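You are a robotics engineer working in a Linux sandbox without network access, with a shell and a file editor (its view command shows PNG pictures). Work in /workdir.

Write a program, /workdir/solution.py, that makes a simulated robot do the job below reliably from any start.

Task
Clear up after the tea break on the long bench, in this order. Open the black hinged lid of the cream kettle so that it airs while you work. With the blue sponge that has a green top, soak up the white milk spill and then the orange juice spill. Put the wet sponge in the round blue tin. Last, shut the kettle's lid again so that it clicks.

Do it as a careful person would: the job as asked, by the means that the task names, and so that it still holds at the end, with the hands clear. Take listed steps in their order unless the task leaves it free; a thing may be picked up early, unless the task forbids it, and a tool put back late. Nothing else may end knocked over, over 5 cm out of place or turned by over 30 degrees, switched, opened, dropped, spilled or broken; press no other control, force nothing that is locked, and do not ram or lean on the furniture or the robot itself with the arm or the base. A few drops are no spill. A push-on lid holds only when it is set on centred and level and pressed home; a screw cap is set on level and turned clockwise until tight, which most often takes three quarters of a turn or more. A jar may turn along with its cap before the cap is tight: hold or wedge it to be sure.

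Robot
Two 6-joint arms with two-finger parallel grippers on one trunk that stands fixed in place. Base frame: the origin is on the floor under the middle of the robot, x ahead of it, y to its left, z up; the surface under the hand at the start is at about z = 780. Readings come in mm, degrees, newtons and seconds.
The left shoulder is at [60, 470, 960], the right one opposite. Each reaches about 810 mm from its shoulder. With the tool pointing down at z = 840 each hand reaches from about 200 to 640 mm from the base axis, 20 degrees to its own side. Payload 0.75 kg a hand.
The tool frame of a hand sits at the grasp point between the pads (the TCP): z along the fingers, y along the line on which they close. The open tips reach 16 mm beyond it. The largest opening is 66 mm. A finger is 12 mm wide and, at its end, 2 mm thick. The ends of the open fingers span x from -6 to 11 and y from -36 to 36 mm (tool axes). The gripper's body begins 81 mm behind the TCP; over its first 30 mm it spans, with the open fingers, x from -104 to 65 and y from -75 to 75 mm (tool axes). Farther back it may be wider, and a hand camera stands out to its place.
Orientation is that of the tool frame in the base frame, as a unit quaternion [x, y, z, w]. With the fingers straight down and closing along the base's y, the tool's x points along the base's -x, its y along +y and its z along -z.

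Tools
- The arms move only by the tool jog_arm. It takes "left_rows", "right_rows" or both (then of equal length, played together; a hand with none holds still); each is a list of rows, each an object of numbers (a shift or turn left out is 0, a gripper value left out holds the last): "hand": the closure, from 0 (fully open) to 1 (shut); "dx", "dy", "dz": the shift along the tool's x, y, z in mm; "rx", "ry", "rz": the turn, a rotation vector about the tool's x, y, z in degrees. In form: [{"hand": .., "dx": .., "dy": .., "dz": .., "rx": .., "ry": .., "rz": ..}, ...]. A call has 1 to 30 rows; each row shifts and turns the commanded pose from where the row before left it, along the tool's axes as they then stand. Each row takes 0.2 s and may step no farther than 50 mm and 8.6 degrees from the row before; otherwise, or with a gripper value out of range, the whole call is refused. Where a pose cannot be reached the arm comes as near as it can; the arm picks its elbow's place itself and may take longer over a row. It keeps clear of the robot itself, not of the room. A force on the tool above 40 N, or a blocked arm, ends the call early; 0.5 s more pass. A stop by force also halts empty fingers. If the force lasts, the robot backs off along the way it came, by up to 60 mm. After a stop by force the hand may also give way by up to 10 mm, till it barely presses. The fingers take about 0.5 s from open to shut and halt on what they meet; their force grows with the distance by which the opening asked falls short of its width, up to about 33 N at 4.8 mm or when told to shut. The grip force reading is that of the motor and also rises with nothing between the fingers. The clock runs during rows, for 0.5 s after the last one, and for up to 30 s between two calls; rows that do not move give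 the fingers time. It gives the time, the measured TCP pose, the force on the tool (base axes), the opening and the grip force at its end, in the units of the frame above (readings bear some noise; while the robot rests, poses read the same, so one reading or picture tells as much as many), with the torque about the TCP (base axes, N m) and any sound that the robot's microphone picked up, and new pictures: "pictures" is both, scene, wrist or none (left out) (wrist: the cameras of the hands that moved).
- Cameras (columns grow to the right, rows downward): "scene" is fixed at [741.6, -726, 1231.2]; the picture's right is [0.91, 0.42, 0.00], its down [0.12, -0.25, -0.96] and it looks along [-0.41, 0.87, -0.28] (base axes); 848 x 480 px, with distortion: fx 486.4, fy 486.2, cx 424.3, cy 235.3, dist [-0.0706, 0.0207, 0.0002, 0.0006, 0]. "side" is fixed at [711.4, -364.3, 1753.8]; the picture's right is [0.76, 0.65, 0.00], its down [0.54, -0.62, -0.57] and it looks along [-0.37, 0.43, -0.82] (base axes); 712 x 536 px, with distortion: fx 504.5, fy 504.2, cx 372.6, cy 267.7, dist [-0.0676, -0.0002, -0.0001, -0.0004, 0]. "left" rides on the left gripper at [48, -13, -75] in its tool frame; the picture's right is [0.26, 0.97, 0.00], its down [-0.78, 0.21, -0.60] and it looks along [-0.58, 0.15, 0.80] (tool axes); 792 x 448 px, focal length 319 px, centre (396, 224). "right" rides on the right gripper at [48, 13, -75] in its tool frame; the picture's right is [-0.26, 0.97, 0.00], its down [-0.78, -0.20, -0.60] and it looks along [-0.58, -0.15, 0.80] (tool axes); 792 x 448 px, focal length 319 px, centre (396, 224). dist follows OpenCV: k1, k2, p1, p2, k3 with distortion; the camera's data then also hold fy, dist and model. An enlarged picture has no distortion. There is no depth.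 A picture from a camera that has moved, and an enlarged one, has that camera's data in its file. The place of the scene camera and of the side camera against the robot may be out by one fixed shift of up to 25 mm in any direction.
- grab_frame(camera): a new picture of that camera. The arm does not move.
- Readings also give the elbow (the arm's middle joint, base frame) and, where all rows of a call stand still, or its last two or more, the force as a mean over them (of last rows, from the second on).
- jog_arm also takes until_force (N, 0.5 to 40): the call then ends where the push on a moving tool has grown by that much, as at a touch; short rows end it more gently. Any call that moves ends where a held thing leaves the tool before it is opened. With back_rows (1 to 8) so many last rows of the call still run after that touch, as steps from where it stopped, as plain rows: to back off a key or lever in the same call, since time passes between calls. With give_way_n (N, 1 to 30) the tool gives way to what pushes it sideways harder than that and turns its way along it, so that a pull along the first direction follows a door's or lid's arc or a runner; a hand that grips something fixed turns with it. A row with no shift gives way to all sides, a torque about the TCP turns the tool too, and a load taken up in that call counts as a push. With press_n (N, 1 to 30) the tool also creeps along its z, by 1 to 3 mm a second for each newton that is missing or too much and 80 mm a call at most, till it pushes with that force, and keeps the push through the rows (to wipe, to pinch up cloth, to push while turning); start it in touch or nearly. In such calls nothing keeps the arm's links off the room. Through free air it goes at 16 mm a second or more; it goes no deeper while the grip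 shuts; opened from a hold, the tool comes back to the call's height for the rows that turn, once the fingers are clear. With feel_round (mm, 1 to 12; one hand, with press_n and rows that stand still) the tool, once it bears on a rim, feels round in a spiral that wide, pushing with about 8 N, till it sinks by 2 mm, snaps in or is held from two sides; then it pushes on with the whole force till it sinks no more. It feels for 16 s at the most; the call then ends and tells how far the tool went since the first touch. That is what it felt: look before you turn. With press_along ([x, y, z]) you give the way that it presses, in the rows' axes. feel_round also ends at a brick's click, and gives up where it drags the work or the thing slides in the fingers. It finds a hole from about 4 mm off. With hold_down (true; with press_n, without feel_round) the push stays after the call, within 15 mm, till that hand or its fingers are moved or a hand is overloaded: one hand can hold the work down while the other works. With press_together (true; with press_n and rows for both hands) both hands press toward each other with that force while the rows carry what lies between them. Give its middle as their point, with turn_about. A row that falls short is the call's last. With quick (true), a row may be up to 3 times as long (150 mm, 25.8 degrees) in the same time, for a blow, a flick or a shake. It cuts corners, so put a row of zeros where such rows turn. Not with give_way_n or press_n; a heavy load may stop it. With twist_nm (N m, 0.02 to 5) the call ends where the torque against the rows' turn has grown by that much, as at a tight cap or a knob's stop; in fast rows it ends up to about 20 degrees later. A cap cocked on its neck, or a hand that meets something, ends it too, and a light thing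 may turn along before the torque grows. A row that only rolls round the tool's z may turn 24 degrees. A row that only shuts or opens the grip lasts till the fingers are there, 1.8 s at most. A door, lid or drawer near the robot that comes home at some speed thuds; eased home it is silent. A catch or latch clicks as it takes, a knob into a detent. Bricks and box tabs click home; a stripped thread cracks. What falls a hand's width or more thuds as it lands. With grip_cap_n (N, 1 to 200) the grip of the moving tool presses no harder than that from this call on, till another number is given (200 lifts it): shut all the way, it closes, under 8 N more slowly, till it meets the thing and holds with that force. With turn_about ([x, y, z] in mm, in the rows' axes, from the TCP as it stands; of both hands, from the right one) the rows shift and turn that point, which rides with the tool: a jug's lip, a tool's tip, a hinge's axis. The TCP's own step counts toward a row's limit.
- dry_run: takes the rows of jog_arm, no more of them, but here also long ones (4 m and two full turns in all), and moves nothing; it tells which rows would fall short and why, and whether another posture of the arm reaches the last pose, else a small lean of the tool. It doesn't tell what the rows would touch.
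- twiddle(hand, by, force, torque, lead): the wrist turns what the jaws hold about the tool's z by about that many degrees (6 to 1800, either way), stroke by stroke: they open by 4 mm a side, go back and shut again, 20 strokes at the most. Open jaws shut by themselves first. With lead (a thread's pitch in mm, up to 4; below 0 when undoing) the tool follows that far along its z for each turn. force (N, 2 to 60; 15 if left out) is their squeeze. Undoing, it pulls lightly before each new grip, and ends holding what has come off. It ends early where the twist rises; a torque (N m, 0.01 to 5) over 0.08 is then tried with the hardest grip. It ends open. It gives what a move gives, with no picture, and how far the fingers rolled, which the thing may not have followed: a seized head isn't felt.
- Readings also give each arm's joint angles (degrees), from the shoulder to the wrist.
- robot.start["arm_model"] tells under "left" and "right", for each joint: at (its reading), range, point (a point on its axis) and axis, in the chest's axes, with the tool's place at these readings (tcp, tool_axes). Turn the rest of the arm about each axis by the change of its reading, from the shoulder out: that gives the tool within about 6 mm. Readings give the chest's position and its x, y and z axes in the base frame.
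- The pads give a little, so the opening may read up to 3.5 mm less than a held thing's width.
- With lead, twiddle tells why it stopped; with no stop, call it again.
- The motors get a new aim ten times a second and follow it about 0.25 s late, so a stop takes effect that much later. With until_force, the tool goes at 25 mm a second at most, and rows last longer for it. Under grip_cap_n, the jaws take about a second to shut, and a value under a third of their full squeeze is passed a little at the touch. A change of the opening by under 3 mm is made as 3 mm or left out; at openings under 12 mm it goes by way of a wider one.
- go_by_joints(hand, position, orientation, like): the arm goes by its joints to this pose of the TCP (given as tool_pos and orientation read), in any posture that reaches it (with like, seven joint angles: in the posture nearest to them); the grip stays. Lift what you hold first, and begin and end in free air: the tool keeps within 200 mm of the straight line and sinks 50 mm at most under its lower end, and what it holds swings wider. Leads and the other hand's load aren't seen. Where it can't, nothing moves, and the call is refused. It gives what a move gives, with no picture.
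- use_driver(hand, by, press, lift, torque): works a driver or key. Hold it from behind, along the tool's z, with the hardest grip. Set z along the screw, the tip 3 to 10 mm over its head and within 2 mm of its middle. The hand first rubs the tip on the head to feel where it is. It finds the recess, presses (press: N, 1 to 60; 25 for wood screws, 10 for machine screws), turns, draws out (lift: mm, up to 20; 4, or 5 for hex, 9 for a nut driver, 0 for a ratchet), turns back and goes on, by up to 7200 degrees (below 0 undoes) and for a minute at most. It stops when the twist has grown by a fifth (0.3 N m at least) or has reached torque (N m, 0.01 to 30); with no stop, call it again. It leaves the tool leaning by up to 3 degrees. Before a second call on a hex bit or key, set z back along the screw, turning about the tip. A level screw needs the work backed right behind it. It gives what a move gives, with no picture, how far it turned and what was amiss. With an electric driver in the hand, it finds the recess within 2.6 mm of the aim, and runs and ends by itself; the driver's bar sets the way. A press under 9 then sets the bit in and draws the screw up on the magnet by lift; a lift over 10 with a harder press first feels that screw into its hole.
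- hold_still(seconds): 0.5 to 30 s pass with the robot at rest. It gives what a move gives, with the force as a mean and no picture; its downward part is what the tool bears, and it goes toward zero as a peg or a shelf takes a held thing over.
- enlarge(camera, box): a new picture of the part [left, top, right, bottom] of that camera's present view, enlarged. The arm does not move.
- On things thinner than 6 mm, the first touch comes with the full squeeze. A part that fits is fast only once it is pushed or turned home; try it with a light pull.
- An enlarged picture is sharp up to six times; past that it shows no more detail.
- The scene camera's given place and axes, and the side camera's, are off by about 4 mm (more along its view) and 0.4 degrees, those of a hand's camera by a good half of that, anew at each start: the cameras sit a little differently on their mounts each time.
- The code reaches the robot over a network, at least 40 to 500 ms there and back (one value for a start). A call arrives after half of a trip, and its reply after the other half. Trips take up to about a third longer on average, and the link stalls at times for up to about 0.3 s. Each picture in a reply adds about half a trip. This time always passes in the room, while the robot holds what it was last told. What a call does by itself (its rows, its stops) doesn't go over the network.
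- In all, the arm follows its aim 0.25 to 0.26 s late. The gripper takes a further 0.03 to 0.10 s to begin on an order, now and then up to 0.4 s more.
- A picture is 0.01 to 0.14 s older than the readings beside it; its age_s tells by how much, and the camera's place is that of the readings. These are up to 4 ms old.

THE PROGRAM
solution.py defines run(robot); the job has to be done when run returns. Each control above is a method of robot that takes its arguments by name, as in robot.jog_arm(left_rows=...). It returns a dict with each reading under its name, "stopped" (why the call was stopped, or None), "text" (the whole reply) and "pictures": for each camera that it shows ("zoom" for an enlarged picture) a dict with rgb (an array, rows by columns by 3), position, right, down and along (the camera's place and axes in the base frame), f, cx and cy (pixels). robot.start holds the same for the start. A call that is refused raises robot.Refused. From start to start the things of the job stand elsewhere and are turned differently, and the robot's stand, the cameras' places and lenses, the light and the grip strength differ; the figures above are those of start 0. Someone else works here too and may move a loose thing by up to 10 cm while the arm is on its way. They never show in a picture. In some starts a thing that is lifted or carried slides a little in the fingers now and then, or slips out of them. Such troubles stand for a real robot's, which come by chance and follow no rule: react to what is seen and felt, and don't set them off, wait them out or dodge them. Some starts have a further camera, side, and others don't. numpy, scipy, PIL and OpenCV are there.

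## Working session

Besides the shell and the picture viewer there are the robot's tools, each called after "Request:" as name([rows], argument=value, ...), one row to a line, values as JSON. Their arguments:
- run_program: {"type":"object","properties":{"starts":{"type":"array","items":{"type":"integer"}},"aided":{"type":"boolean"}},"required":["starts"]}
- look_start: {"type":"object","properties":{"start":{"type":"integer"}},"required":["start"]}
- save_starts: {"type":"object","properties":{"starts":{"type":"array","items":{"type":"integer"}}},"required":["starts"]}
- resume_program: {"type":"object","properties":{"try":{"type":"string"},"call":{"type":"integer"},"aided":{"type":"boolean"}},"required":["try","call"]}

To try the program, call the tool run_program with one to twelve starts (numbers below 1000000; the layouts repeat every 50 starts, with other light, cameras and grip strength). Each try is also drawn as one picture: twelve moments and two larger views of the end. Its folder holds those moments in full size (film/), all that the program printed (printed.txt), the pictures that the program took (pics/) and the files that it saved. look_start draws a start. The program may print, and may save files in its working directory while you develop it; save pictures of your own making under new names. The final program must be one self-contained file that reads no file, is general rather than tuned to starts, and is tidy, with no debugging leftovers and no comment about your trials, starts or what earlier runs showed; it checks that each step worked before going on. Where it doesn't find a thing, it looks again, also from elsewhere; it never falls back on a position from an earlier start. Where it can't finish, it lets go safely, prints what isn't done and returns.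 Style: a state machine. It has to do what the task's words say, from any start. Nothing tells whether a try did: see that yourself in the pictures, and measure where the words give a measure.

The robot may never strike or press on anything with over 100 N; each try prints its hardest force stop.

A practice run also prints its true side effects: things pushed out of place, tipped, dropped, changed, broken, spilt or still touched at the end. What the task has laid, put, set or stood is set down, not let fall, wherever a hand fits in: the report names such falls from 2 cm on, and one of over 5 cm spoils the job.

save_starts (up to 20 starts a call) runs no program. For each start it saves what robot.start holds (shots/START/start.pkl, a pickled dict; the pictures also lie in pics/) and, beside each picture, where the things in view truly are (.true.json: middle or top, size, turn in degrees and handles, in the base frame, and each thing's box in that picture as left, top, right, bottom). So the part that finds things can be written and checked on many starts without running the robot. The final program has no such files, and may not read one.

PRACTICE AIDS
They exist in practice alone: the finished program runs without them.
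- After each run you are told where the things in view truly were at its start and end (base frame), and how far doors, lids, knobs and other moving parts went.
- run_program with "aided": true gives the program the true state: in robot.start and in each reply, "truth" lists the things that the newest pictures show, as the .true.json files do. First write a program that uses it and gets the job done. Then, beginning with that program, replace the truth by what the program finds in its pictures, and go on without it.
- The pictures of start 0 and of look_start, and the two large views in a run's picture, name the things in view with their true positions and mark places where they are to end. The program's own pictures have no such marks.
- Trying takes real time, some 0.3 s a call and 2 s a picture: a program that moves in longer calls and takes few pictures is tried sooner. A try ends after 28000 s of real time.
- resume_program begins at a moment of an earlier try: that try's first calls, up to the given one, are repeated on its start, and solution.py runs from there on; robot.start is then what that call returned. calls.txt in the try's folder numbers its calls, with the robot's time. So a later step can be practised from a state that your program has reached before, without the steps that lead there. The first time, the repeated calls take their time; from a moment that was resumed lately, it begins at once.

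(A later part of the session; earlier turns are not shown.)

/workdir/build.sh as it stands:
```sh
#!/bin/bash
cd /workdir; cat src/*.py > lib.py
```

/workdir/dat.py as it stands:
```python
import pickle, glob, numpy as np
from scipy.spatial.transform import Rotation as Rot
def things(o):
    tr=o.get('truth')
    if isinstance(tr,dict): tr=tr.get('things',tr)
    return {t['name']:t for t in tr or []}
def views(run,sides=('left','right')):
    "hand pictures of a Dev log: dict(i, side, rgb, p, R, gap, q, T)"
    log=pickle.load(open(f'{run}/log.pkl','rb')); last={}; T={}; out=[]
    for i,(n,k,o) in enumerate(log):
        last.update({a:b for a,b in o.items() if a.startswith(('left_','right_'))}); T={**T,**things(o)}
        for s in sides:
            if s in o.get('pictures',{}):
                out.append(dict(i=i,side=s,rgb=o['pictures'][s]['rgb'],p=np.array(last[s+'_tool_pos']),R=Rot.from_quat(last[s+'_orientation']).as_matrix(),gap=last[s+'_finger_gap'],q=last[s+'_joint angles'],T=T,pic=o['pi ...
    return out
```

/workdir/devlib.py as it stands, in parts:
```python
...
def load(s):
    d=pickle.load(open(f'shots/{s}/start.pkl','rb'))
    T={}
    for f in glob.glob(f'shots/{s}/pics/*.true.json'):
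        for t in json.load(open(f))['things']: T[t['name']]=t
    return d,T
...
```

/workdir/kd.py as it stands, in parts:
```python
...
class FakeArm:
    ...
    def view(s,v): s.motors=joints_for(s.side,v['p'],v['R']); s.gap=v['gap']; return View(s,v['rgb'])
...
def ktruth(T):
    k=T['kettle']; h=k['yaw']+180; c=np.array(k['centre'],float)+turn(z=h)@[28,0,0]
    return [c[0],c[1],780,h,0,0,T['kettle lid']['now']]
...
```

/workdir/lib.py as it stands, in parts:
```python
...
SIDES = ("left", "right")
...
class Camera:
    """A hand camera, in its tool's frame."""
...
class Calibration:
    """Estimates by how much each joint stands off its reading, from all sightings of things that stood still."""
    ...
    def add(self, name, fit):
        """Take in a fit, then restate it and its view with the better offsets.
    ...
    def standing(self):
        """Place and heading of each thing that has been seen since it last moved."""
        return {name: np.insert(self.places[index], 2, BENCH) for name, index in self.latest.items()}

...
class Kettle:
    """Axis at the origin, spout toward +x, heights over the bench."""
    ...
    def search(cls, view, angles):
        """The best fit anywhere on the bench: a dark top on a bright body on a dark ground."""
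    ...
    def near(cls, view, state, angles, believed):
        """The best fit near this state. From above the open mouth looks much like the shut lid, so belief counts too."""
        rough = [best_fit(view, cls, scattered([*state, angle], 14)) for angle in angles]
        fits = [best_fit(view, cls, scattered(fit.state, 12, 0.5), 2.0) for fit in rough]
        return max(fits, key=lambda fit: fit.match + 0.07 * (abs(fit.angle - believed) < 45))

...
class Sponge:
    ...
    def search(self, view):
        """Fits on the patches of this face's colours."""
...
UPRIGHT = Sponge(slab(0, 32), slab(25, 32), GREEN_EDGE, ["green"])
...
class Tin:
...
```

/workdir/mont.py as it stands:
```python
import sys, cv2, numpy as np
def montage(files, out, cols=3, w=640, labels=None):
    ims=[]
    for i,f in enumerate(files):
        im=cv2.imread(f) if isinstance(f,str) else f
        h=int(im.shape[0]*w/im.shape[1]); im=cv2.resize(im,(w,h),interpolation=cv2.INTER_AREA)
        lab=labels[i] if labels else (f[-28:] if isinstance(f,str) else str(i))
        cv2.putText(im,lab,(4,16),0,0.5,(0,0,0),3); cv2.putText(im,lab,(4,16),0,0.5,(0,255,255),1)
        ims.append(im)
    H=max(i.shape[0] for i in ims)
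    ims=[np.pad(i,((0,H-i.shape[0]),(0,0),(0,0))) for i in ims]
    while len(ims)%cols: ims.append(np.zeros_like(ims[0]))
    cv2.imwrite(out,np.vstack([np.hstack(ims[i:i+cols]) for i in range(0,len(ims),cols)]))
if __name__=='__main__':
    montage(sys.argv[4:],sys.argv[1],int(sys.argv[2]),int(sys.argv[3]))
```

```bash
cd /workdir && sed -n 328,360p src/m_job.py; cat src/h_room.py; cat src/c_view.py
```

```text
    def sponge_in(self, view, shapes=(UPRIGHT,)):
        view = self.unscreened(view)
        for group in shapes[:1], shapes[1:]:
            fits = [fit for shape in group for fit in shape.search(view) if fit.match > 0.52 and fit.count > 50]
            if fits:
                self.sponge = max(fits, key=lambda fit: fit.match)
                if self.sponge.shape is UPRIGHT:
                    self.sighted("sponge", self.sponge)
                self.room.sponge = self.sponge.origin
                return self.sponge
        return None

    def take_stock(self, view):
        """Note all that this view shows."""
        if np.linalg.norm(view.eye() - self.room.kettle[:3]) < 600:
            self.kettle_in(view, [LID_OPEN], anywhere=False)
        self.tin_in(view)
        self.sponge_in(view)
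        self.bench_views.append(self.unscreened(view))
        sightings = []
        for seen, name in product(self.bench_views, ("milk", "juice")):
            seen.refresh()
            for points, whole in spills_in(seen, name):
                sight = seen.eye() - points.mean(0)
                if whole:
                    sightings.append((sight @ sight / sight[2], name, points))
                elif seen is self.bench_views[-1]:
                    self.glimpses.append((name, points.mean(0)))
        # Of several sightings, the nearest and steepest one counts.
        self.spills.update((name, points) for _, name, points in sorted(sightings, key=lambda entry: -entry[0]))

    def see_cabinet(self, points, extras):
        """Look at these points from the bench's front, and note the cabinet's corner if that shows it."""


# ---------------------------------------------------------------- clearance and routes

MARGIN, USABLE = 40.0, 12.0
PLATE_EDGE, PLATE_TOP = 190.0, 832.0
CLUTTER = 120.0


def ball_gaps(centres, others, radii):
    """Distance from each centre to the nearest of the other balls."""
    squares = (centres ** 2).sum(-1)[..., None] + (others ** 2).sum(-1) - 2 * centres @ others.T
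    return (np.sqrt(np.maximum(squares, 0)) - radii).min(-1)


def corner_gap(a, b):
    """Distance from the quadrant where both coordinates are negative."""
    return np.hypot(np.maximum(a, 0), np.maximum(b, 0)) + np.minimum(np.maximum(a, b), 0)


def frames(first, toward):
    """Right-handed axes whose first one is given and whose second one is square to `toward`."""
    second = unit(np.cross(toward, first))
    return np.stack([first, second, np.cross(first, second)], -1)


class Room:
    """What has been seen so far, and how far an arm keeps from it."""

    def __init__(self, arms):
        self.arms = arms
        self.kettle = None
        self.tin = None
        self.cabinet = None
        self.sponge = None
        self.keep_dry = []
        self.front = 0.0

    def other(self, side):
        return self.arms[SIDES[side == "left"]]

    def screens(self, side, ignore=()):
        """Balls of what can stand between this arm's camera and the bench."""
        balls = [self.other(side).balls()]
        if self.kettle is not None and "kettle" not in ignore:
            balls.append(Kettle.balls(self.kettle[:3], self.kettle[3], self.kettle[6]))
        if self.tin is not None and "tin" not in ignore:
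            balls.append(Tin.balls(self.tin))
        return np.vstack([centres for centres, _ in balls]), np.concatenate([radii for _, radii in balls])

    def clearance(self, side, joints, gap=OPENING, load=(), ignore=()):
        centres, radii = arm_balls(side, joints, gap, load)
        x, y, z = np.moveaxis(centres, -1, 0)
        gaps = [z - BENCH + (MARGIN if "bench" in ignore else MARGIN / 2), corner_gap(x - PLATE_EDGE, z - PLATE_TOP)]
        if self.kettle is not None:
            origin, heading, angle = self.kettle[:3], self.kettle[3], self.kettle[6]
            ahead = (centres - origin) @ turn(z=heading)[:, 0]
            gaps.append(corner_gap(ahead + 130, z - BENCH - CLUTTER))
            if "kettle" not in ignore:
                gaps.append(ball_gaps(centres, *Kettle.balls(origin, heading, angle)))
        if self.tin is not None and "tin" not in ignore:
            gaps.append(corner_gap(np.hypot(x - self.tin[0], y - self.tin[1]) - Tin.RADIUS, z - BENCH - Tin.HEIGHT))
        if self.cabinet is not None:
            gaps.append(corner_gap(self.cabinet[0] - x, self.cabinet[1] - y) - 10 * self.arms[side].bumps)
        if self.sponge is not None and "sponge" not in ignore:
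            gaps.append(corner_gap(np.hypot(x - self.sponge[0], y - self.sponge[1]) - 50, z - BENCH - 32) + MARGIN / 2)
        if "arm" not in ignore:
            gaps.append(ball_gaps(centres, *self.other(side).balls()) - MARGIN / 4)
        return (np.min(gaps, 0) - radii).min(-1)

    def ease(self, side, joints, gap=OPENING, load=(), ignore=("arm", "bench", "sponge")):
        """Clearance and reach as one figure; from USABLE up a pose will do."""
        ease = np.minimum(USABLE + 3 * joint_room(joints), MARGIN)
        reached = ease > 0
        ease[reached] = np.minimum(ease[reached], self.clearance(side, joints[reached], gap, load, ignore))
        return ease

    def vantage(self, arm, points, extras=None, ignore=(), farthest=400):
        """Joints from which the arm's camera shows these points, and as many of the extras as it can."""
        count, middle = 5000, points.mean(0)
        eyes = RANDOM.uniform([170, -560, 1150], [farthest, 560, 1340], (count, 3)) + SHOULDERS[arm.side] * [0, 1, 0]
        rays = unit(arm.camera.rays(RANDOM.uniform([280, 60], [510, 200], (count, 2))))
        axes = frames(unit(middle - eyes), RANDOM.normal(size=(count, 3))) @ np.swapaxes(frames(rays, UP), 1, 2)
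        joints = np.vstack([joints_for(arm.side, eyes - axes @ arm.camera.lens, axes), arm.joints])
        joints = joints[(joint_room(joints) > 3) & (pose_of(arm.side, joints)[0][:, 2] > 1080)][-500:]
        position, axes = pose_of(arm.side, joints)
        eyes = position + axes @ arm.camera.lens
        hidden = arm.camera.fingers(PICTURE, OPENING)
        centres, radii = self.screens(arm.side, ignore)

        def seen(targets):
            uv = arm.camera.pixels((targets - position[:, None]) @ axes)
            u, v = np.moveaxis(np.clip(uv, 10, np.array(PICTURE[::-1]) - 10), -1, 0)
            framed = (u == uv[..., 0]) & (v == uv[..., 1]) & ~hidden[v.astype(int), u.astype(int)]
            offsets = centres - eyes[:, None]
            along = unit(targets - eyes[:, None]) @ np.swapaxes(offsets, 1, 2)
            before = (along > 0) & (along < np.linalg.norm(targets - eyes[:, None], axis=-1)[..., None])
            return framed & ~(before & ((offsets ** 2).sum(-1)[:, None] - along ** 2 < (radii + 12) ** 2)).any(-1)

        clear = self.clearance(arm.side, joints)
        cost = (1500 * (1 - seen(points).mean(1)) + 30 * np.maximum(MARGIN + 10 - clear, 0)
                + 0.5 * np.linalg.norm(joints - arm.joints, axis=1) + 60 * (joints != arm.joints).any(1)
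                + 0.5 * np.linalg.norm((eyes - middle)[:, :2], axis=1) + 30 * np.maximum(eyes[:, 0] - farthest, 0))
        if extras is not None:
            cost -= 400 * seen(extras).mean(1)
        return joints[cost.argmin()]

    def carrying_cost(self, places):
        """A load is best kept low, over the bench and off the spills that are still to be wiped."""
        cost = 1.5 * np.maximum(places[..., 2] - BENCH - 60, 0) + 0.5 * np.maximum(self.front - places[..., 0], 0) ** 2
        for spot in self.keep_dry:
            cost += 1.5 * np.maximum(120 - np.linalg.norm((places - spot)[..., :2], axis=-1), 0) ** 2
        return cost

    def route(self, side, start, goal, gap, load):
        """A short way through joint space that keeps clear, or None."""
        share = np.linspace(0, 1, 31)[:, None]
        bends = np.sin(np.pi * share * [1, 2, 3])
        straight = start + share * (goal - start)
        least = min(MARGIN / 2, *self.clearance(side, np.array([start, goal]), gap, load)) - 6

        def rated(shapes):
            paths = np.clip(straight + bends @ shapes, np.minimum(JOINTS_LOW, straight), np.maximum(JOINTS_HIGH, straight))
            clear = self.clearance(side, paths, gap, load)
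            tool = pose_of(side, paths)[0]
            steps = np.linalg.norm(np.diff(tool, axis=-2), axis=-1) + np.linalg.norm(np.diff(paths, axis=-2), axis=-1)
            cost = (steps ** 2).sum(-1) ** 0.5 * 5.5 + 0.15 * (np.maximum(MARGIN - clear, 0) ** 2).sum(-1)
            if len(load):
                cost += self.carrying_cost(tool).mean(-1)
            return cost + 200 * np.maximum(least - clear.min(-1), 0), paths, clear.min(-1)

        best = np.zeros((3, 6))
        cost, path, clear = rated(best)
        if clear >= min(MARGIN, least + 26) and not len(load):
            return path
        for spread in (25, 25, 18, 12, 12, 8, 8, 5, 5, 3, 3, 2):
            shapes = best + RANDOM.normal(size=(70, 3, 6)) * spread * RANDOM.random((70, 1, 1)) * [[1], [0.4], [0.2]]
            costs, paths, clears = rated(shapes)
            i = costs.argmin()
            if costs[i] < cost:
                best, cost, path, clear = shapes[i], costs[i], paths[i], clears[i]
        return path if clear >= least else None


# ---------------------------------------------------------------- hand cameras

PICTURE = (448, 792)
FOCAL = 319.4
CENTRE = np.array([395.5, 223.5])
LENS = np.array([47.75, 12.7, -75.3])
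LENS_AXES = np.array([[-0.256, 0.9666, 0.0], [-0.7756, -0.2054, -0.5969], [-0.577, -0.1528, 0.8023]])
# Sharp edges of the open fingers, as the right camera sees them (tool frame).
FINGER_EDGES = np.array([
    [[8.54, -33.35, 16], [11.27, -41.48, 2]], [[8.13, -32.49, 16], [-0.76, -32.69, 16]],
    [[-2.13, -33.18, 16], [-8.41, -34.39, -6]], [[9.10, 34.57, 16], [13.39, 42.23, -4]],
    [[8.77, 33.52, 16], [-0.50, 33.32, 16]], [[-1.87, 33.57, 16], [-5.45, 34.15, -10]]])
# Convex parts of one finger; y counts from its pad.
FINGER_PARTS = [np.array([[x, y, z] for xs, ys, z in part for x in xs for y in ys]) for part in (
    [((-1.4, 9.1), (0, 1.5), 16), ((-13, 22), (0, 28), -46), ((-13, 22), (0, 33), -58)],
    [((15, 22), (3, 28), -41), ((15, 28), (3, 30), -46), ((15, 31), (3, 32), -52), ((15, 28), (0, 36), -66)])]


class Camera:
    """A hand camera, in its tool's frame."""

    def __init__(self, side):
        self.mirror = np.array([1.0, 1.0 if side == "right" else -1.0, 1.0])
        self.axes = LENS_AXES * self.mirror * np.array([[self.mirror[1]], [1], [1]])
        self.lens = LENS * self.mirror
        self.evidence = [0.0] * len(FINGER_EDGES)
        self.pictures = 0

    def pixels(self, points, lens=None):
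        q = (points - (self.lens if lens is None else lens)) @ self.axes.T
        return CENTRE + FOCAL * q[..., :2] / np.maximum(q[..., 2:], 1.0)

    def rays(self, uv):
        uv = np.asarray(uv, float)
        return np.concatenate([(uv - CENTRE) / FOCAL, np.ones(uv.shape[:-1] + (1,))], -1) @ self.axes

    def calibrate(self, rgb):
        """Find where the lens sits on its mount from the edges of the open fingers."""
        tone = np.log(rgb.astype(np.float32) + 12)
        gx, gy = (gaussian_filter(tone, (1, 1, 0), order=o) for o in ((0, 1, 0), (1, 0, 0)))
        edges = FINGER_EDGES * self.mirror
        for i, (a, b) in enumerate(edges):
            along = unit(self.pixels(b) - self.pixels(a))
            self.evidence[i] = self.evidence[i] + np.sqrt(np.linalg.norm(gy * along[0] - gx * along[1], axis=-1))
        lens = LENS * self.mirror
        for span, step, order in ((8, 0.8, 1), (1, 0.125, 3)):
            steps = np.arange(-span, span + 0.01, step)
            tries = lens + np.stack(np.meshgrid(steps, steps, steps), -1).reshape(-1, 3)
            score = 0
            for evidence, (a, b) in zip(self.evidence, edges):
                uv = self.pixels(np.linspace(a, b, 14), tries[:, None])
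                score = score + map_coordinates(evidence, [uv[..., 1], uv[..., 0]], order=order).mean(1)
            lens = tries[np.argmax(score)]
        self.lens = lens
        self.pictures += 1

    def fingers(self, shape, gap):
        mask = np.zeros(shape[:2], np.uint8)
        for part in FINGER_PARTS:
            for side in (1, -1):
                uv = self.pixels((part + [0, gap / 2, 0]) * [1, side, 1])
                cv2.fillConvexPoly(mask, cv2.convexHull(np.int32(np.round(uv))), 1)
        return cv2.dilate(mask, np.ones((11, 11), np.uint8)) > 0


class View:
    """One picture with the hand's pose for it. A fit may find the hand tilted further, by `error` about its TCP."""

    def __init__(self, arm, rgb):
        self.arm, self.camera, self.motors = arm, arm.camera, arm.motors
        self.position, self.axes = arm.position, arm.axes
        self.rgb = gaussian_filter(rgb.astype(np.float32), (0.8, 0.8, 0))
        self.tone = np.log(self.rgb + 12)
        self.hidden = self.camera.fingers(rgb.shape, arm.gap)
        self.hidden[:3] = self.hidden[-3:] = self.hidden[:, :3] = self.hidden[:, -3:] = True
        red, green, blue = np.moveaxis(self.rgb, -1, 0)
        self.grey = self.rgb.mean(2)
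        self.gloom = np.percentile(self.grey[~self.hidden], 35)
        self.bright = self.grey > 2.0 * self.gloom
        self.green = (green > 1.25 * red) & (green > 1.15 * blue) & (2 * green - red - blue > 24)
        self.blue = (blue > 1.9 * red + 8) & (blue > 1.3 * green)
        self.foam = self.blue | self.bright & (blue > 1.42 * red) & (blue > 1.15 * green)
        self.orange = (red > 1.2 * green) & (red > 1.5 * blue + 10) & (green < 2.7 * blue)

    def refresh(self):
        """Take up the arm's latest calibration."""
        self.position, self.axes = pose_of(self.arm.side, self.motors + self.arm.offsets)

    def behind(self, centres, radii):
        """This view less what these balls hide."""
        self.refresh()
        view, mask = copy(self), self.hidden.astype(np.uint8)
        depths = (centres - self.eye()) @ self.axes @ self.camera.axes[2]
        for uv, depth, radius in zip(self.pixels(centres), depths, radii):
            stretch = np.hypot(1, np.linalg.norm(uv - CENTRE) / FOCAL)
            if depth > radius and stretch < 2.5:
                cv2.circle(mask, np.int32(uv), int(FOCAL * stretch * radius / depth) + 2, 1, -1)
        view.hidden = mask > 0
        return view

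    def eye(self, error=(0, 0, 0)):
        return self.position + turn(*error) @ self.axes @ self.camera.lens

    def pixels(self, points, error=(0, 0, 0)):
        return self.camera.pixels((points - self.position) @ (turn(*error) @ self.axes))

    def on_level(self, uv, z):
        """Where the rays of these pixels meet the height z."""
        rays, eye = self.camera.rays(uv) @ self.axes.T, self.eye()
        return eye + rays * (z - eye[2]) / np.minimum(rays[..., 2:], -0.05)

    def at(self, image, uv):
        """Nearest pixels of an image; what lies outside the picture reads as its border."""
        height, width = self.hidden.shape
        return image[np.clip(uv[..., 1] + 0.5, 0, height - 1).astype(int),
                     np.clip(uv[..., 0] + 0.5, 0, width - 1).astype(int)]

    def shows(self, uv):
        return ~self.at(self.hidden, uv)

    def likeness(self, places, patches, error=(0, 0, 0)):
        """How well each place meets the patches: (points, mask), with the points' x axis toward the camera."""
        facing = hinge(2, bearing((self.eye(error) - places).T))
        score = 1.0
        for points, mask in patches:
            uv = self.pixels(placed(points, places, facing), error)
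            shown = self.shows(uv)
            score = score * (self.at(mask, uv) & shown).sum(1) / (shown.sum(1) + 3)
        return score
```

```bash
cd /workdir && cat t40.py; echo ------; cat t41.py; echo ------; cat t42.py; echo -----; cat t34.py; echo; cat src/a_head.py
```

```text
# collect survey views (unscreened as in the job, roughly) from all logs
from kd import *
import re,glob,os
out=[]
for run in sorted(glob.glob('runs/02[6-9]_*')+glob.glob('runs/03*')):
    if not os.path.exists(run+'/notes.txt') or not os.path.exists(run+'/log.pkl'): continue
    ids=[int(m.group(1)) for m in re.finditer(r'\[(\d+)\] \d+s stock',open(run+'/notes.txt').read())]
    if not ids: continue
    V=views(run); 
    try: A=arms_of(V)
    except Exception as e: continue
    T=V[-1]['T']
    for v in V:
        if v['i'] in ids:
            out.append(dict(run=run,i=v['i'],side=v['side'],rgb=v['rgb'],p=v['p'],R=v['R'],gap=v['gap'],lens=A[v['side']].camera.lens,T=v['T']))
print(len(out),len({o['run'] for o in out})); print(out[-1]['T'].keys()); 
for k,t in out[-1]['T'].items():
    if 'milk' in k or 'juice' in k or 'spill' in k: print(t)
pickle.dump(out,open('survey.pkl','wb'))
------
from kd import *
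S=pickle.load(open('survey.pkl','rb'))
class FA(FakeArm):
    def __init__(s,side,lens): s.side=side; s.camera=Camera(side); s.camera.lens=lens; s.offsets=np.zeros(6)
def allblobs(mask, least):
    count, labels, stats, _ = cv2.connectedComponentsWithStats(mask.astype(np.uint8))
    return [np.argwhere(labels == i)[:, ::-1].astype(float) for i in range(1,count) if stats[i, cv2.CC_STAT_AREA] >= least]
rows=[]
for v in S:
    view=FA(v['side'],v['lens']).view(v); K=np.array(ktruth(v['T'])[:3]) if 'kettle' in v['T'] else None
    red,_,blue=np.moveaxis(view.rgb,-1,0); base=np.percentile(view.grey[~view.hidden],35)
    for f in (2,3):
        colour=(view.grey>f*base)&(red<1.2*blue)&(blue<1.3*red)&~view.hidden
        for patch in allblobs(cv2.morphologyEx(colour.astype(np.uint8),cv2.MORPH_OPEN,np.ones((3,3))),150):
            points=view.on_level(patch,BENCH); middle,sides,_=cv2.minAreaRect(points[:,:2].astype(np.float32))
            if not(on_bench(np.array(middle)) and 20<min(sides) and max(sides)<170): continue
            hull=points[cv2.convexHull(points[:,:2].astype(np.float32),returnPoints=False)[:,0]]; outward=unit(hull-[*middle,BENCH])
            whole=view.shows(view.pixels(hull+5*outward)).all()
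            uv=view.pixels(hull+14*outward); uv=uv[view.shows(uv)]
            if len(uv)<3: continue
            around=view.at(view.grey,uv); inside=np.median(view.at(view.grey,patch))
            rel=np.array(middle)-K[:2]; true=np.linalg.norm(rel-[0,230])<75
            rows.append((true,whole,f,inside/np.percentile(around,90),np.percentile(around,90)/np.percentile(around,10),inside/base,inside,min(sides),max(sides),len(patch)/cv2.contourArea(cv2.convexHull(np.int32(patch))),rel,v['run'][5:],v['i']))
pickle.dump(rows,open('spillrows.pkl','wb'))
for f in (2,3):
  for true in (1,0):
    for whole in (1,0):
        r=np.array([x[3:10] for x in rows if x[0]==true and x[1]==whole and x[2]==f])
        print('f',f,'true',true,'whole',whole,len(r)); 
        if len(r): print(np.array2string(np.percentile(r,[0,10,50,90,100],axis=0).T,precision=2))
------
from kd import *
S=pickle.load(open('survey.pkl','rb'))
class FA(FakeArm):
    def __init__(s,side,lens): s.side=side; s.camera=Camera(side); s.camera.lens=lens; s.offsets=np.zeros(6)
from collections import Counter
C=Counter(); ims=[]
for v in S:
    view=FA(v['side'],v['lens']).view(v); K=np.array(ktruth(v['T'])[:3])
    for name,off in (('milk',[-5,250]),('juice',[100,400])):
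        got=False
        for p,whole in spills_in(view,name):
            rel=(p.mean(0)-K)[:2]; true=np.linalg.norm(rel-off)<95; C[name,'true' if true else 'false','whole' if whole else 'part']+=1; got|=true
            if not true and whole: print('FALSE',name,v['run'],v['i'],rel)
        uv=view.pixels(K+[*off,0]+ring(75,0,12))
        if view.shows(uv).all() and not got:
            print('missed',name,v['run'],v['i']); im=gam(v['rgb'],.7).copy(); cv2.polylines(im,[np.int32(uv)],True,(0,0,255)); ims.append(cv2.resize(im,(528,299)))
print(C)
while len(ims)%3: ims.append(ims[0]*0)
cv2.imwrite('v/a.png',np.vstack([np.hstack(ims[k:k+3]) for k in range(0,len(ims),3)]))
-----
import pickle,sys,numpy as np,cv2
ims=[]
for a in sys.argv[1:]:
    run,ids=a.split(':'); log=pickle.load(open(f'runs/{run}/log.pkl','rb'))
    for i in map(int,ids.split(',')):
        while 'pictures' not in log[i][1]: i-=1
        im=(255*(list(log[i][2]['pictures'].values())[0]['rgb'][...,::-1]/255)**.6).astype(np.uint8).copy()
        cv2.putText(im,f'{run[4:]} {i}',(8,24),0,.8,(0,0,255),2); ims.append(cv2.resize(im,(528,299)))
while len(ims)%3: ims.append(ims[0]*0)
cv2.imwrite('v/a.png',np.vstack([np.hstack(ims[k:k+3]) for k in range(0,len(ims),3)]))

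from collections import Counter
from copy import copy
from itertools import product

import cv2
import numpy as np
from scipy.ndimage import gaussian_filter, map_coordinates, uniform_filter1d
from scipy.optimize import least_squares
from scipy.spatial.transform import Rotation

BENCH = 780.0
UP = np.array([0.0, 0.0, 1.0])
DOWN = np.diag([-1.0, 1.0, -1.0])
RANDOM = np.random.default_rng(0)


class Trouble(Exception):
    """A step could not be carried out as planned."""


# ---------------------------------------------------------------- geometry

def turn(x=0.0, y=0.0, z=0.0):
    """Rotation matrix of a rotation vector in degrees."""
    return Rotation.from_rotvec([x, y, z], degrees=True).as_matrix()


def turn_vector(matrix):
    return Rotation.from_matrix(matrix).as_rotvec(degrees=True)


def unit(v):
    return v / (np.linalg.norm(v, axis=-1, keepdims=True) + 1e-9)


def bearing(v):
    return np.degrees(np.arctan2(v[1], v[0]))


def wrapped(angle, period=360.0):
    return (angle + period / 2) % period - period / 2


def tool_axes(heading, pitch=0.0):
    """Fingers down, then swung toward the heading by pitch; the camera looks toward the heading."""
    return turn(z=heading) @ turn(y=-pitch) @ DOWN


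def ring(radius, z, count=72, x=0.0):
    a = np.linspace(0, 2 * np.pi, count, endpoint=False)
    return np.c_[x + radius * np.cos(a), radius * np.sin(a), np.full(count, float(z))]


def rings(profile, count=72, x=0.0):
    return np.vstack([ring(radius, z, count, x) for radius, z in profile])


def arc(radius, z, half_angle, count):
    a = np.radians(np.linspace(-half_angle, half_angle, count))
    return np.c_[radius * np.cos(a), radius * np.sin(a), np.full(count, float(z))]


def bench_grid(step):
    """Points of the bench in front of the robot."""
    x, y = np.meshgrid(np.arange(200, 820, step), np.arange(-650, 650, step))
    return np.c_[x.ravel(), y.ravel(), np.full(x.size, BENCH)]


def peaks(places, scores, apart, count):
    """Indices of the best scores whose places lie apart from each other."""
    scores, found = scores.copy(), []
    for _ in range(count):
        found.append(scores.argmax())
        scores[np.linalg.norm(places - places[found[-1]], axis=1) < apart] = -np.inf
    return found


def on_bench(point):
    return 200 < point[0] < 820 and abs(point[1]) < 650
```

```bash
cd /workdir && export OMP_NUM_THREADS=1 && ./build.sh && cat kd.py && time python t40.py && python t34.py 038_start137:31,36,39 038_start136:30,32,34,36 038_start128:30,32
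```

```text
from lib import *
from dat import *
from mont import montage
from devlib import load
np.set_printoptions(precision=1,suppress=True,linewidth=200)
class FakeArm:
    def __init__(s,side,rgb): s.side=side; s.camera=Camera(side); s.camera.calibrate(rgb); s.offsets=np.zeros(6)
    joints=property(lambda s:s.motors+s.offsets); position=property(lambda s:pose_of(s.side,s.joints)[0]); axes=property(lambda s:pose_of(s.side,s.joints)[1])
    def view(s,v): s.motors=joints_for(s.side,v['p'],v['R']); s.gap=v['gap']; return View(s,v['rgb'])
def arms_of(V): return {side:FakeArm(side,[a for a in V if a['side']==side][0]['rgb']) for side in SIDES}
def sview(s,side):
    d,T=load(s); rgb=d['pictures'][side]['rgb']
    return FakeArm(side,rgb).view(dict(rgb=rgb,p=np.array(d[side+'_tool_pos']),R=Rot.from_quat(d[side+'_orientation']).as_matrix(),gap=66)),rgb,T
def ktruth(T):
    k=T['kettle']; h=k['yaw']+180; c=np.array(k['centre'],float)+turn(z=h)@[28,0,0]
    return [c[0],c[1],780,h,0,0,T['kettle lid']['now']]
def gam(rgb,g=.65): return (255*(rgb[...,::-1]/255)**g).astype(np.uint8)
def draw(f,rgb,zoom=1):
    im=cv2.resize(gam(rgb),None,fx=zoom,fy=zoom,interpolation=cv2.INTER_CUBIC)
    pts,mv,n,t,found,w=f.edges(3); uv=t-found[:,None]*n
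    for a,b,c in zip(uv,found,w):
        cv2.circle(im,np.int32((a+.5)*zoom*16-8),12,(0,255,0) if abs(b)<1.3 and c>.5 else (0,0,255),-1,cv2.LINE_AA,4)
    return im
def crop(im,f,zoom,size=200):
    u,v=(f.pixels(np.array([[0,0,30.]]))[0]*zoom).astype(int); im=np.pad(im,((2000,2000),(2000,2000),(0,0))); s=size*zoom//2
    return im[v+2000-s:v+2000+s,u+2000-s:u+2000+s]
160 52
dict_keys(['kettle lid', 'sponge', 'biscuit tin', 'kettle', 'kettle switch', 'old television', 'yellow pot'])
real	0m48.211s
user	0m41.251s
sys	0m4.738s
```

View /workdir/v/a.png

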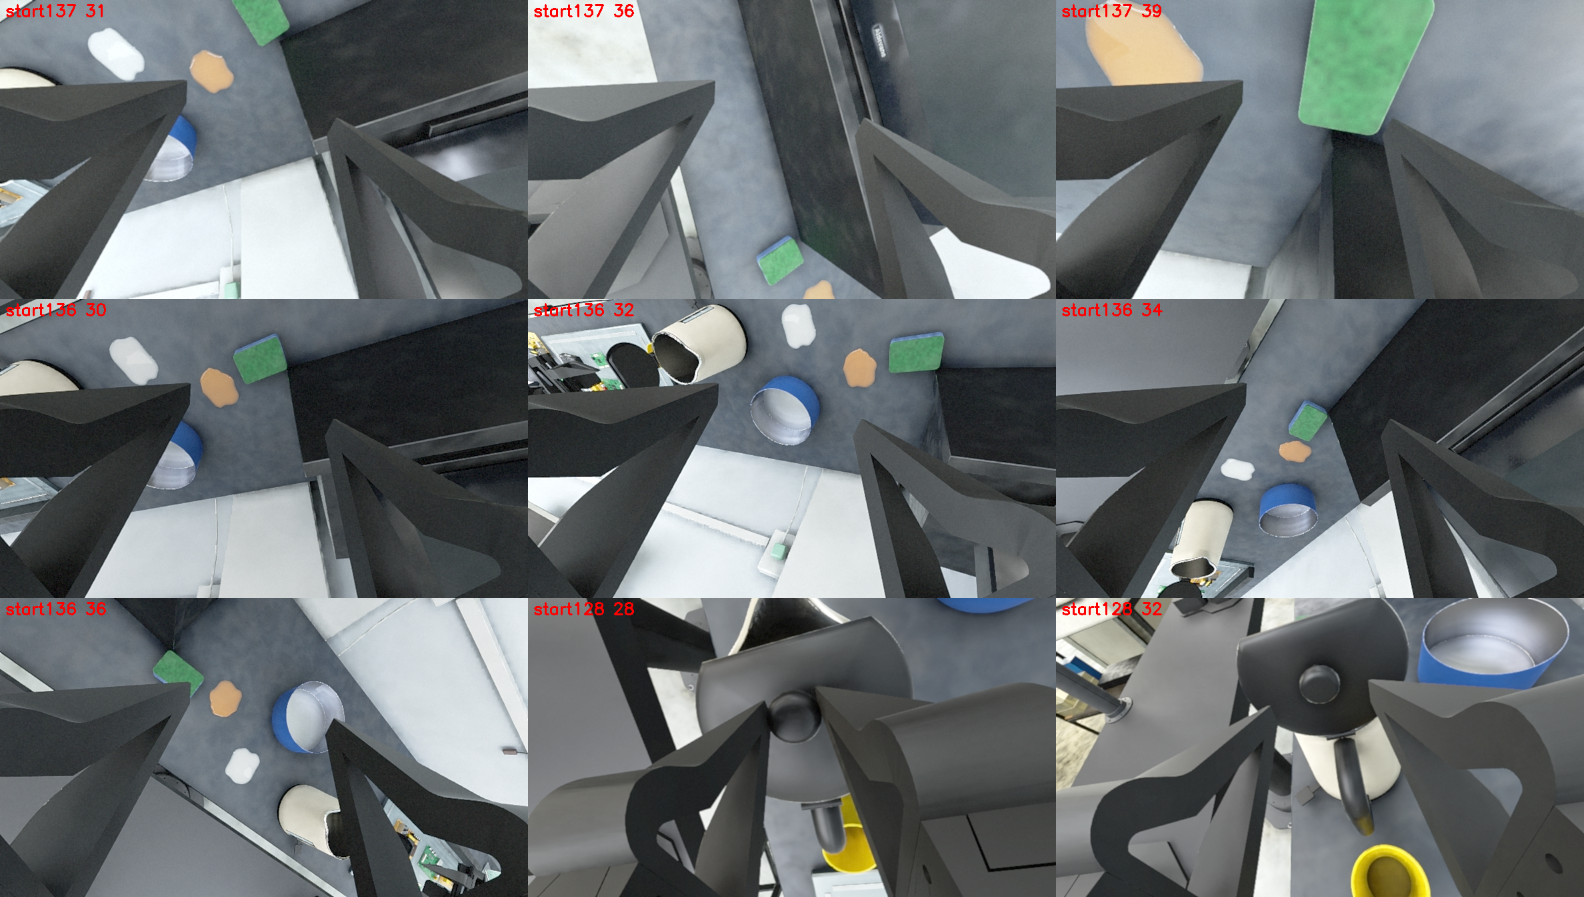

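```bash
cd /workdir && export OMP_NUM_THREADS=1 && sed -n 120,190p src/d_fit.py && cat > t48.py <<'EOF'
from kd import *
S=pickle.load(open('survey.pkl','rb'))
for v in S[::12]:
    K=np.array(ktruth(v['T'])[:3]); t=v['T'].get('old television')
    if t: print(v['run'],v['side'],np.array(t['centre'])-K,t['size'],t['yaw'])
EOF
python t48.py
```

```text
    return max(fits, key=lambda fit: fit.match).refine((8, 5, 3, 3), angle_spread)


def scattered(state, count, scale=1.0):
    """A state and others near it."""
    noise = RANDOM.normal(size=(count, 7)) * [4, 4, 3, 3, 2.5, 2.5, 0] * scale
    noise[0] = 0
    return np.asarray(state, float) + noise


class Calibration:
    """Estimates by how much each joint stands off its reading, from all sightings of things that stood still."""
    OFFSET_SPREAD = np.array([1.0, 1.0, 1.2, 2.5, 2.5, 2.5])
    FIT_SPREAD = np.array([2.0, 2.0, 1.5, 1.3, 0.6, 0.6])

    def __init__(self, arms):
        self.arms = arms
        self.sightings, self.places, self.latest = [], [], {}

    def moved(self, name):
        self.latest.pop(name, None)

    @staticmethod
    def restated(state, pose, new_pose):
        """A fit's state, had the hand stood at the new pose."""
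        fitted = turn(*state[4:6]) @ pose[1]
        yaw = turn_vector(new_pose[1] @ fitted.T)[2]
        spin = turn(z=yaw)
        return np.r_[new_pose[0] + spin @ (state[:3] - pose[0]), state[3] + yaw,
                     turn_vector(spin @ fitted @ new_pose[1].T)[:2]]

    def add(self, name, fit):
        """Take in a fit, then restate it and its view with the better offsets.
        Where no likely offsets reconcile it with the thing's earlier sightings, the thing has been moved."""
        view = fit.view
        spread = 9 * np.linalg.inv(fit.information)[:6, :6] + np.diag(self.FIT_SPREAD ** 2)
        sighting = (SIDES.index(view.arm.side), view.motors, (view.position, view.axes), fit.state.copy(),
                    fit.shape.PERIOD, np.linalg.inv(np.linalg.cholesky(spread)))
        index = len(self.places)
        solution = self.solved((index, *sighting), [fit.state[[0, 1, 3]]])
        if name in self.latest:
            unmoved = self.solved((self.latest[name], *sighting), [])
            if globals().get("REC"): REC[0].job.note("cal", name, view.arm.side[0], unmoved.cost - solution.cost, fit.origin[:2] - self.places[self.latest[name]][:2])
            if unmoved.cost < solution.cost + 8:
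                index, solution = self.latest[name], unmoved
        self.latest[name] = index
        self.sightings.append((index, *sighting))
        self.places = list(solution.x[12:].reshape(-1, 3))
        for side, offsets in zip(SIDES, solution.x[:12].reshape(2, 6)):
            self.arms[side].offsets = offsets
        pose = view.position, view.axes
        view.refresh()
        fit.state[:6] = self.restated(fit.state, pose, (view.position, view.axes))

    def standing(self):
        """Place and heading of each thing that has been seen since it last moved."""
        return {name: np.insert(self.places[index], 2, BENCH) for name, index in self.latest.items()}

    def solved(self, sighting, new_places):
        def misses(values):
            offsets, places = values[:12].reshape(2, 6), values[12:].reshape(-1, 3)
            rows = [(offsets / self.OFFSET_SPREAD).ravel()]
            for index, arm, motors, pose, state, period, weights in (*self.sightings, sighting):
                x, y, heading = places[index]
                miss = self.restated(state, pose, pose_of(SIDES[arm], motors + offsets[arm])) - [x, y, BENCH, heading, 0, 0]
                miss[3] = wrapped(miss[3], period)
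                rows.append(weights @ miss)
            return np.concatenate(rows)

        start = np.concatenate([self.arms[side].offsets for side in SIDES] + self.places + new_places)
        return least_squares(misses, start, loss="soft_l1", f_scale=1.5, max_nfev=8)
runs/029_start14 left [292. 897. 492.] [560.0, 235.0, 485.0] -90.0
runs/029_start36 left [293.5 896.  492. ] [560.0, 235.0, 485.0] -90.0
runs/031_start31 left [293. 894. 492.] [560.0, 235.0, 485.0] -90.0
runs/031_start37 right [293. 894. 492.] [560.0, 235.0, 485.0] -90.0
runs/032_start11 left [294. 895. 492.] [560.0, 235.0, 485.0] -90.0
runs/032_start19 left [294.5 893.  492. ] [560.0, 235.0, 485.0] -90.0
runs/032_start6 left [294. 895. 492.] [560.0, 235.0, 485.0] -90.0
runs/035_start56 left [291.5 897.  492. ] [560.0, 235.0, 485.0] -90.0
runs/035_start71 left [293.5 897.  492. ] [560.0, 235.0, 485.0] -90.0
runs/035_start88 right [294. 894. 492.] [560.0, 235.0, 485.0] -90.0
runs/038_start119 left [292.5 894.  492. ] [560.0, 235.0, 485.0] -90.0
runs/038_start133 right [293. 894. 492.] [560.0, 235.0, 485.0] -90.0
runs/038_start139 right [292.5 895.  492. ] [560.0, 235.0, 485.0] -90.0
```

```bash
cd /workdir && export OMP_NUM_THREADS=1 && cat > t49.py <<'EOF'
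from kd import *
import time,sys
S=pickle.load(open('survey.pkl','rb'))
class FA(FakeArm):
    def __init__(s,side,lens): s.side=side; s.camera=Camera(side); s.camera.lens=lens; s.offsets=np.zeros(6)
def prepared():
    out=[]
    for v in S:
        if v['side']!='left': continue
        arms={s:FA(s,v['lens']) for s in SIDES}; view=arms['left'].view(v); cal=Calibration(arms); K=np.array(ktruth(v['T'])[:3]); got=[]
        f=Kettle.near(view,[*K,ktruth(v['T'])[3],0,0],[82],82)
        if f.match>.58 and f.count>110: cal.add('kettle',f); got.append('k')
        f=Tin.search(view)
        if f.match>.6 and f.count>70: cal.add('tin',f); got.append('t')
        fs=[f for f in UPRIGHT.search(view) if f.match>.52 and f.count>50]
        if fs: cal.add('sponge',max(fs,key=lambda f:f.match)); got.append('s')
        st=cal.standing(); ref=K
        if 'kettle' in st: ref=st['kettle'][:3]
        elif 'tin' in st: ref=K+(st['tin'][:3]-np.r_[v['T']['biscuit tin']['centre'][:2],780])
        out.append(dict(v,offsets=arms['left'].offsets,ref=ref,got=''.join(got)))
    return out
pickle.dump(prepared(),open('cab.pkl','wb'))
EOF
time python t49.py
```

```text
real	3m20.223s
user	3m1.560s
sys	0m5.536s
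```

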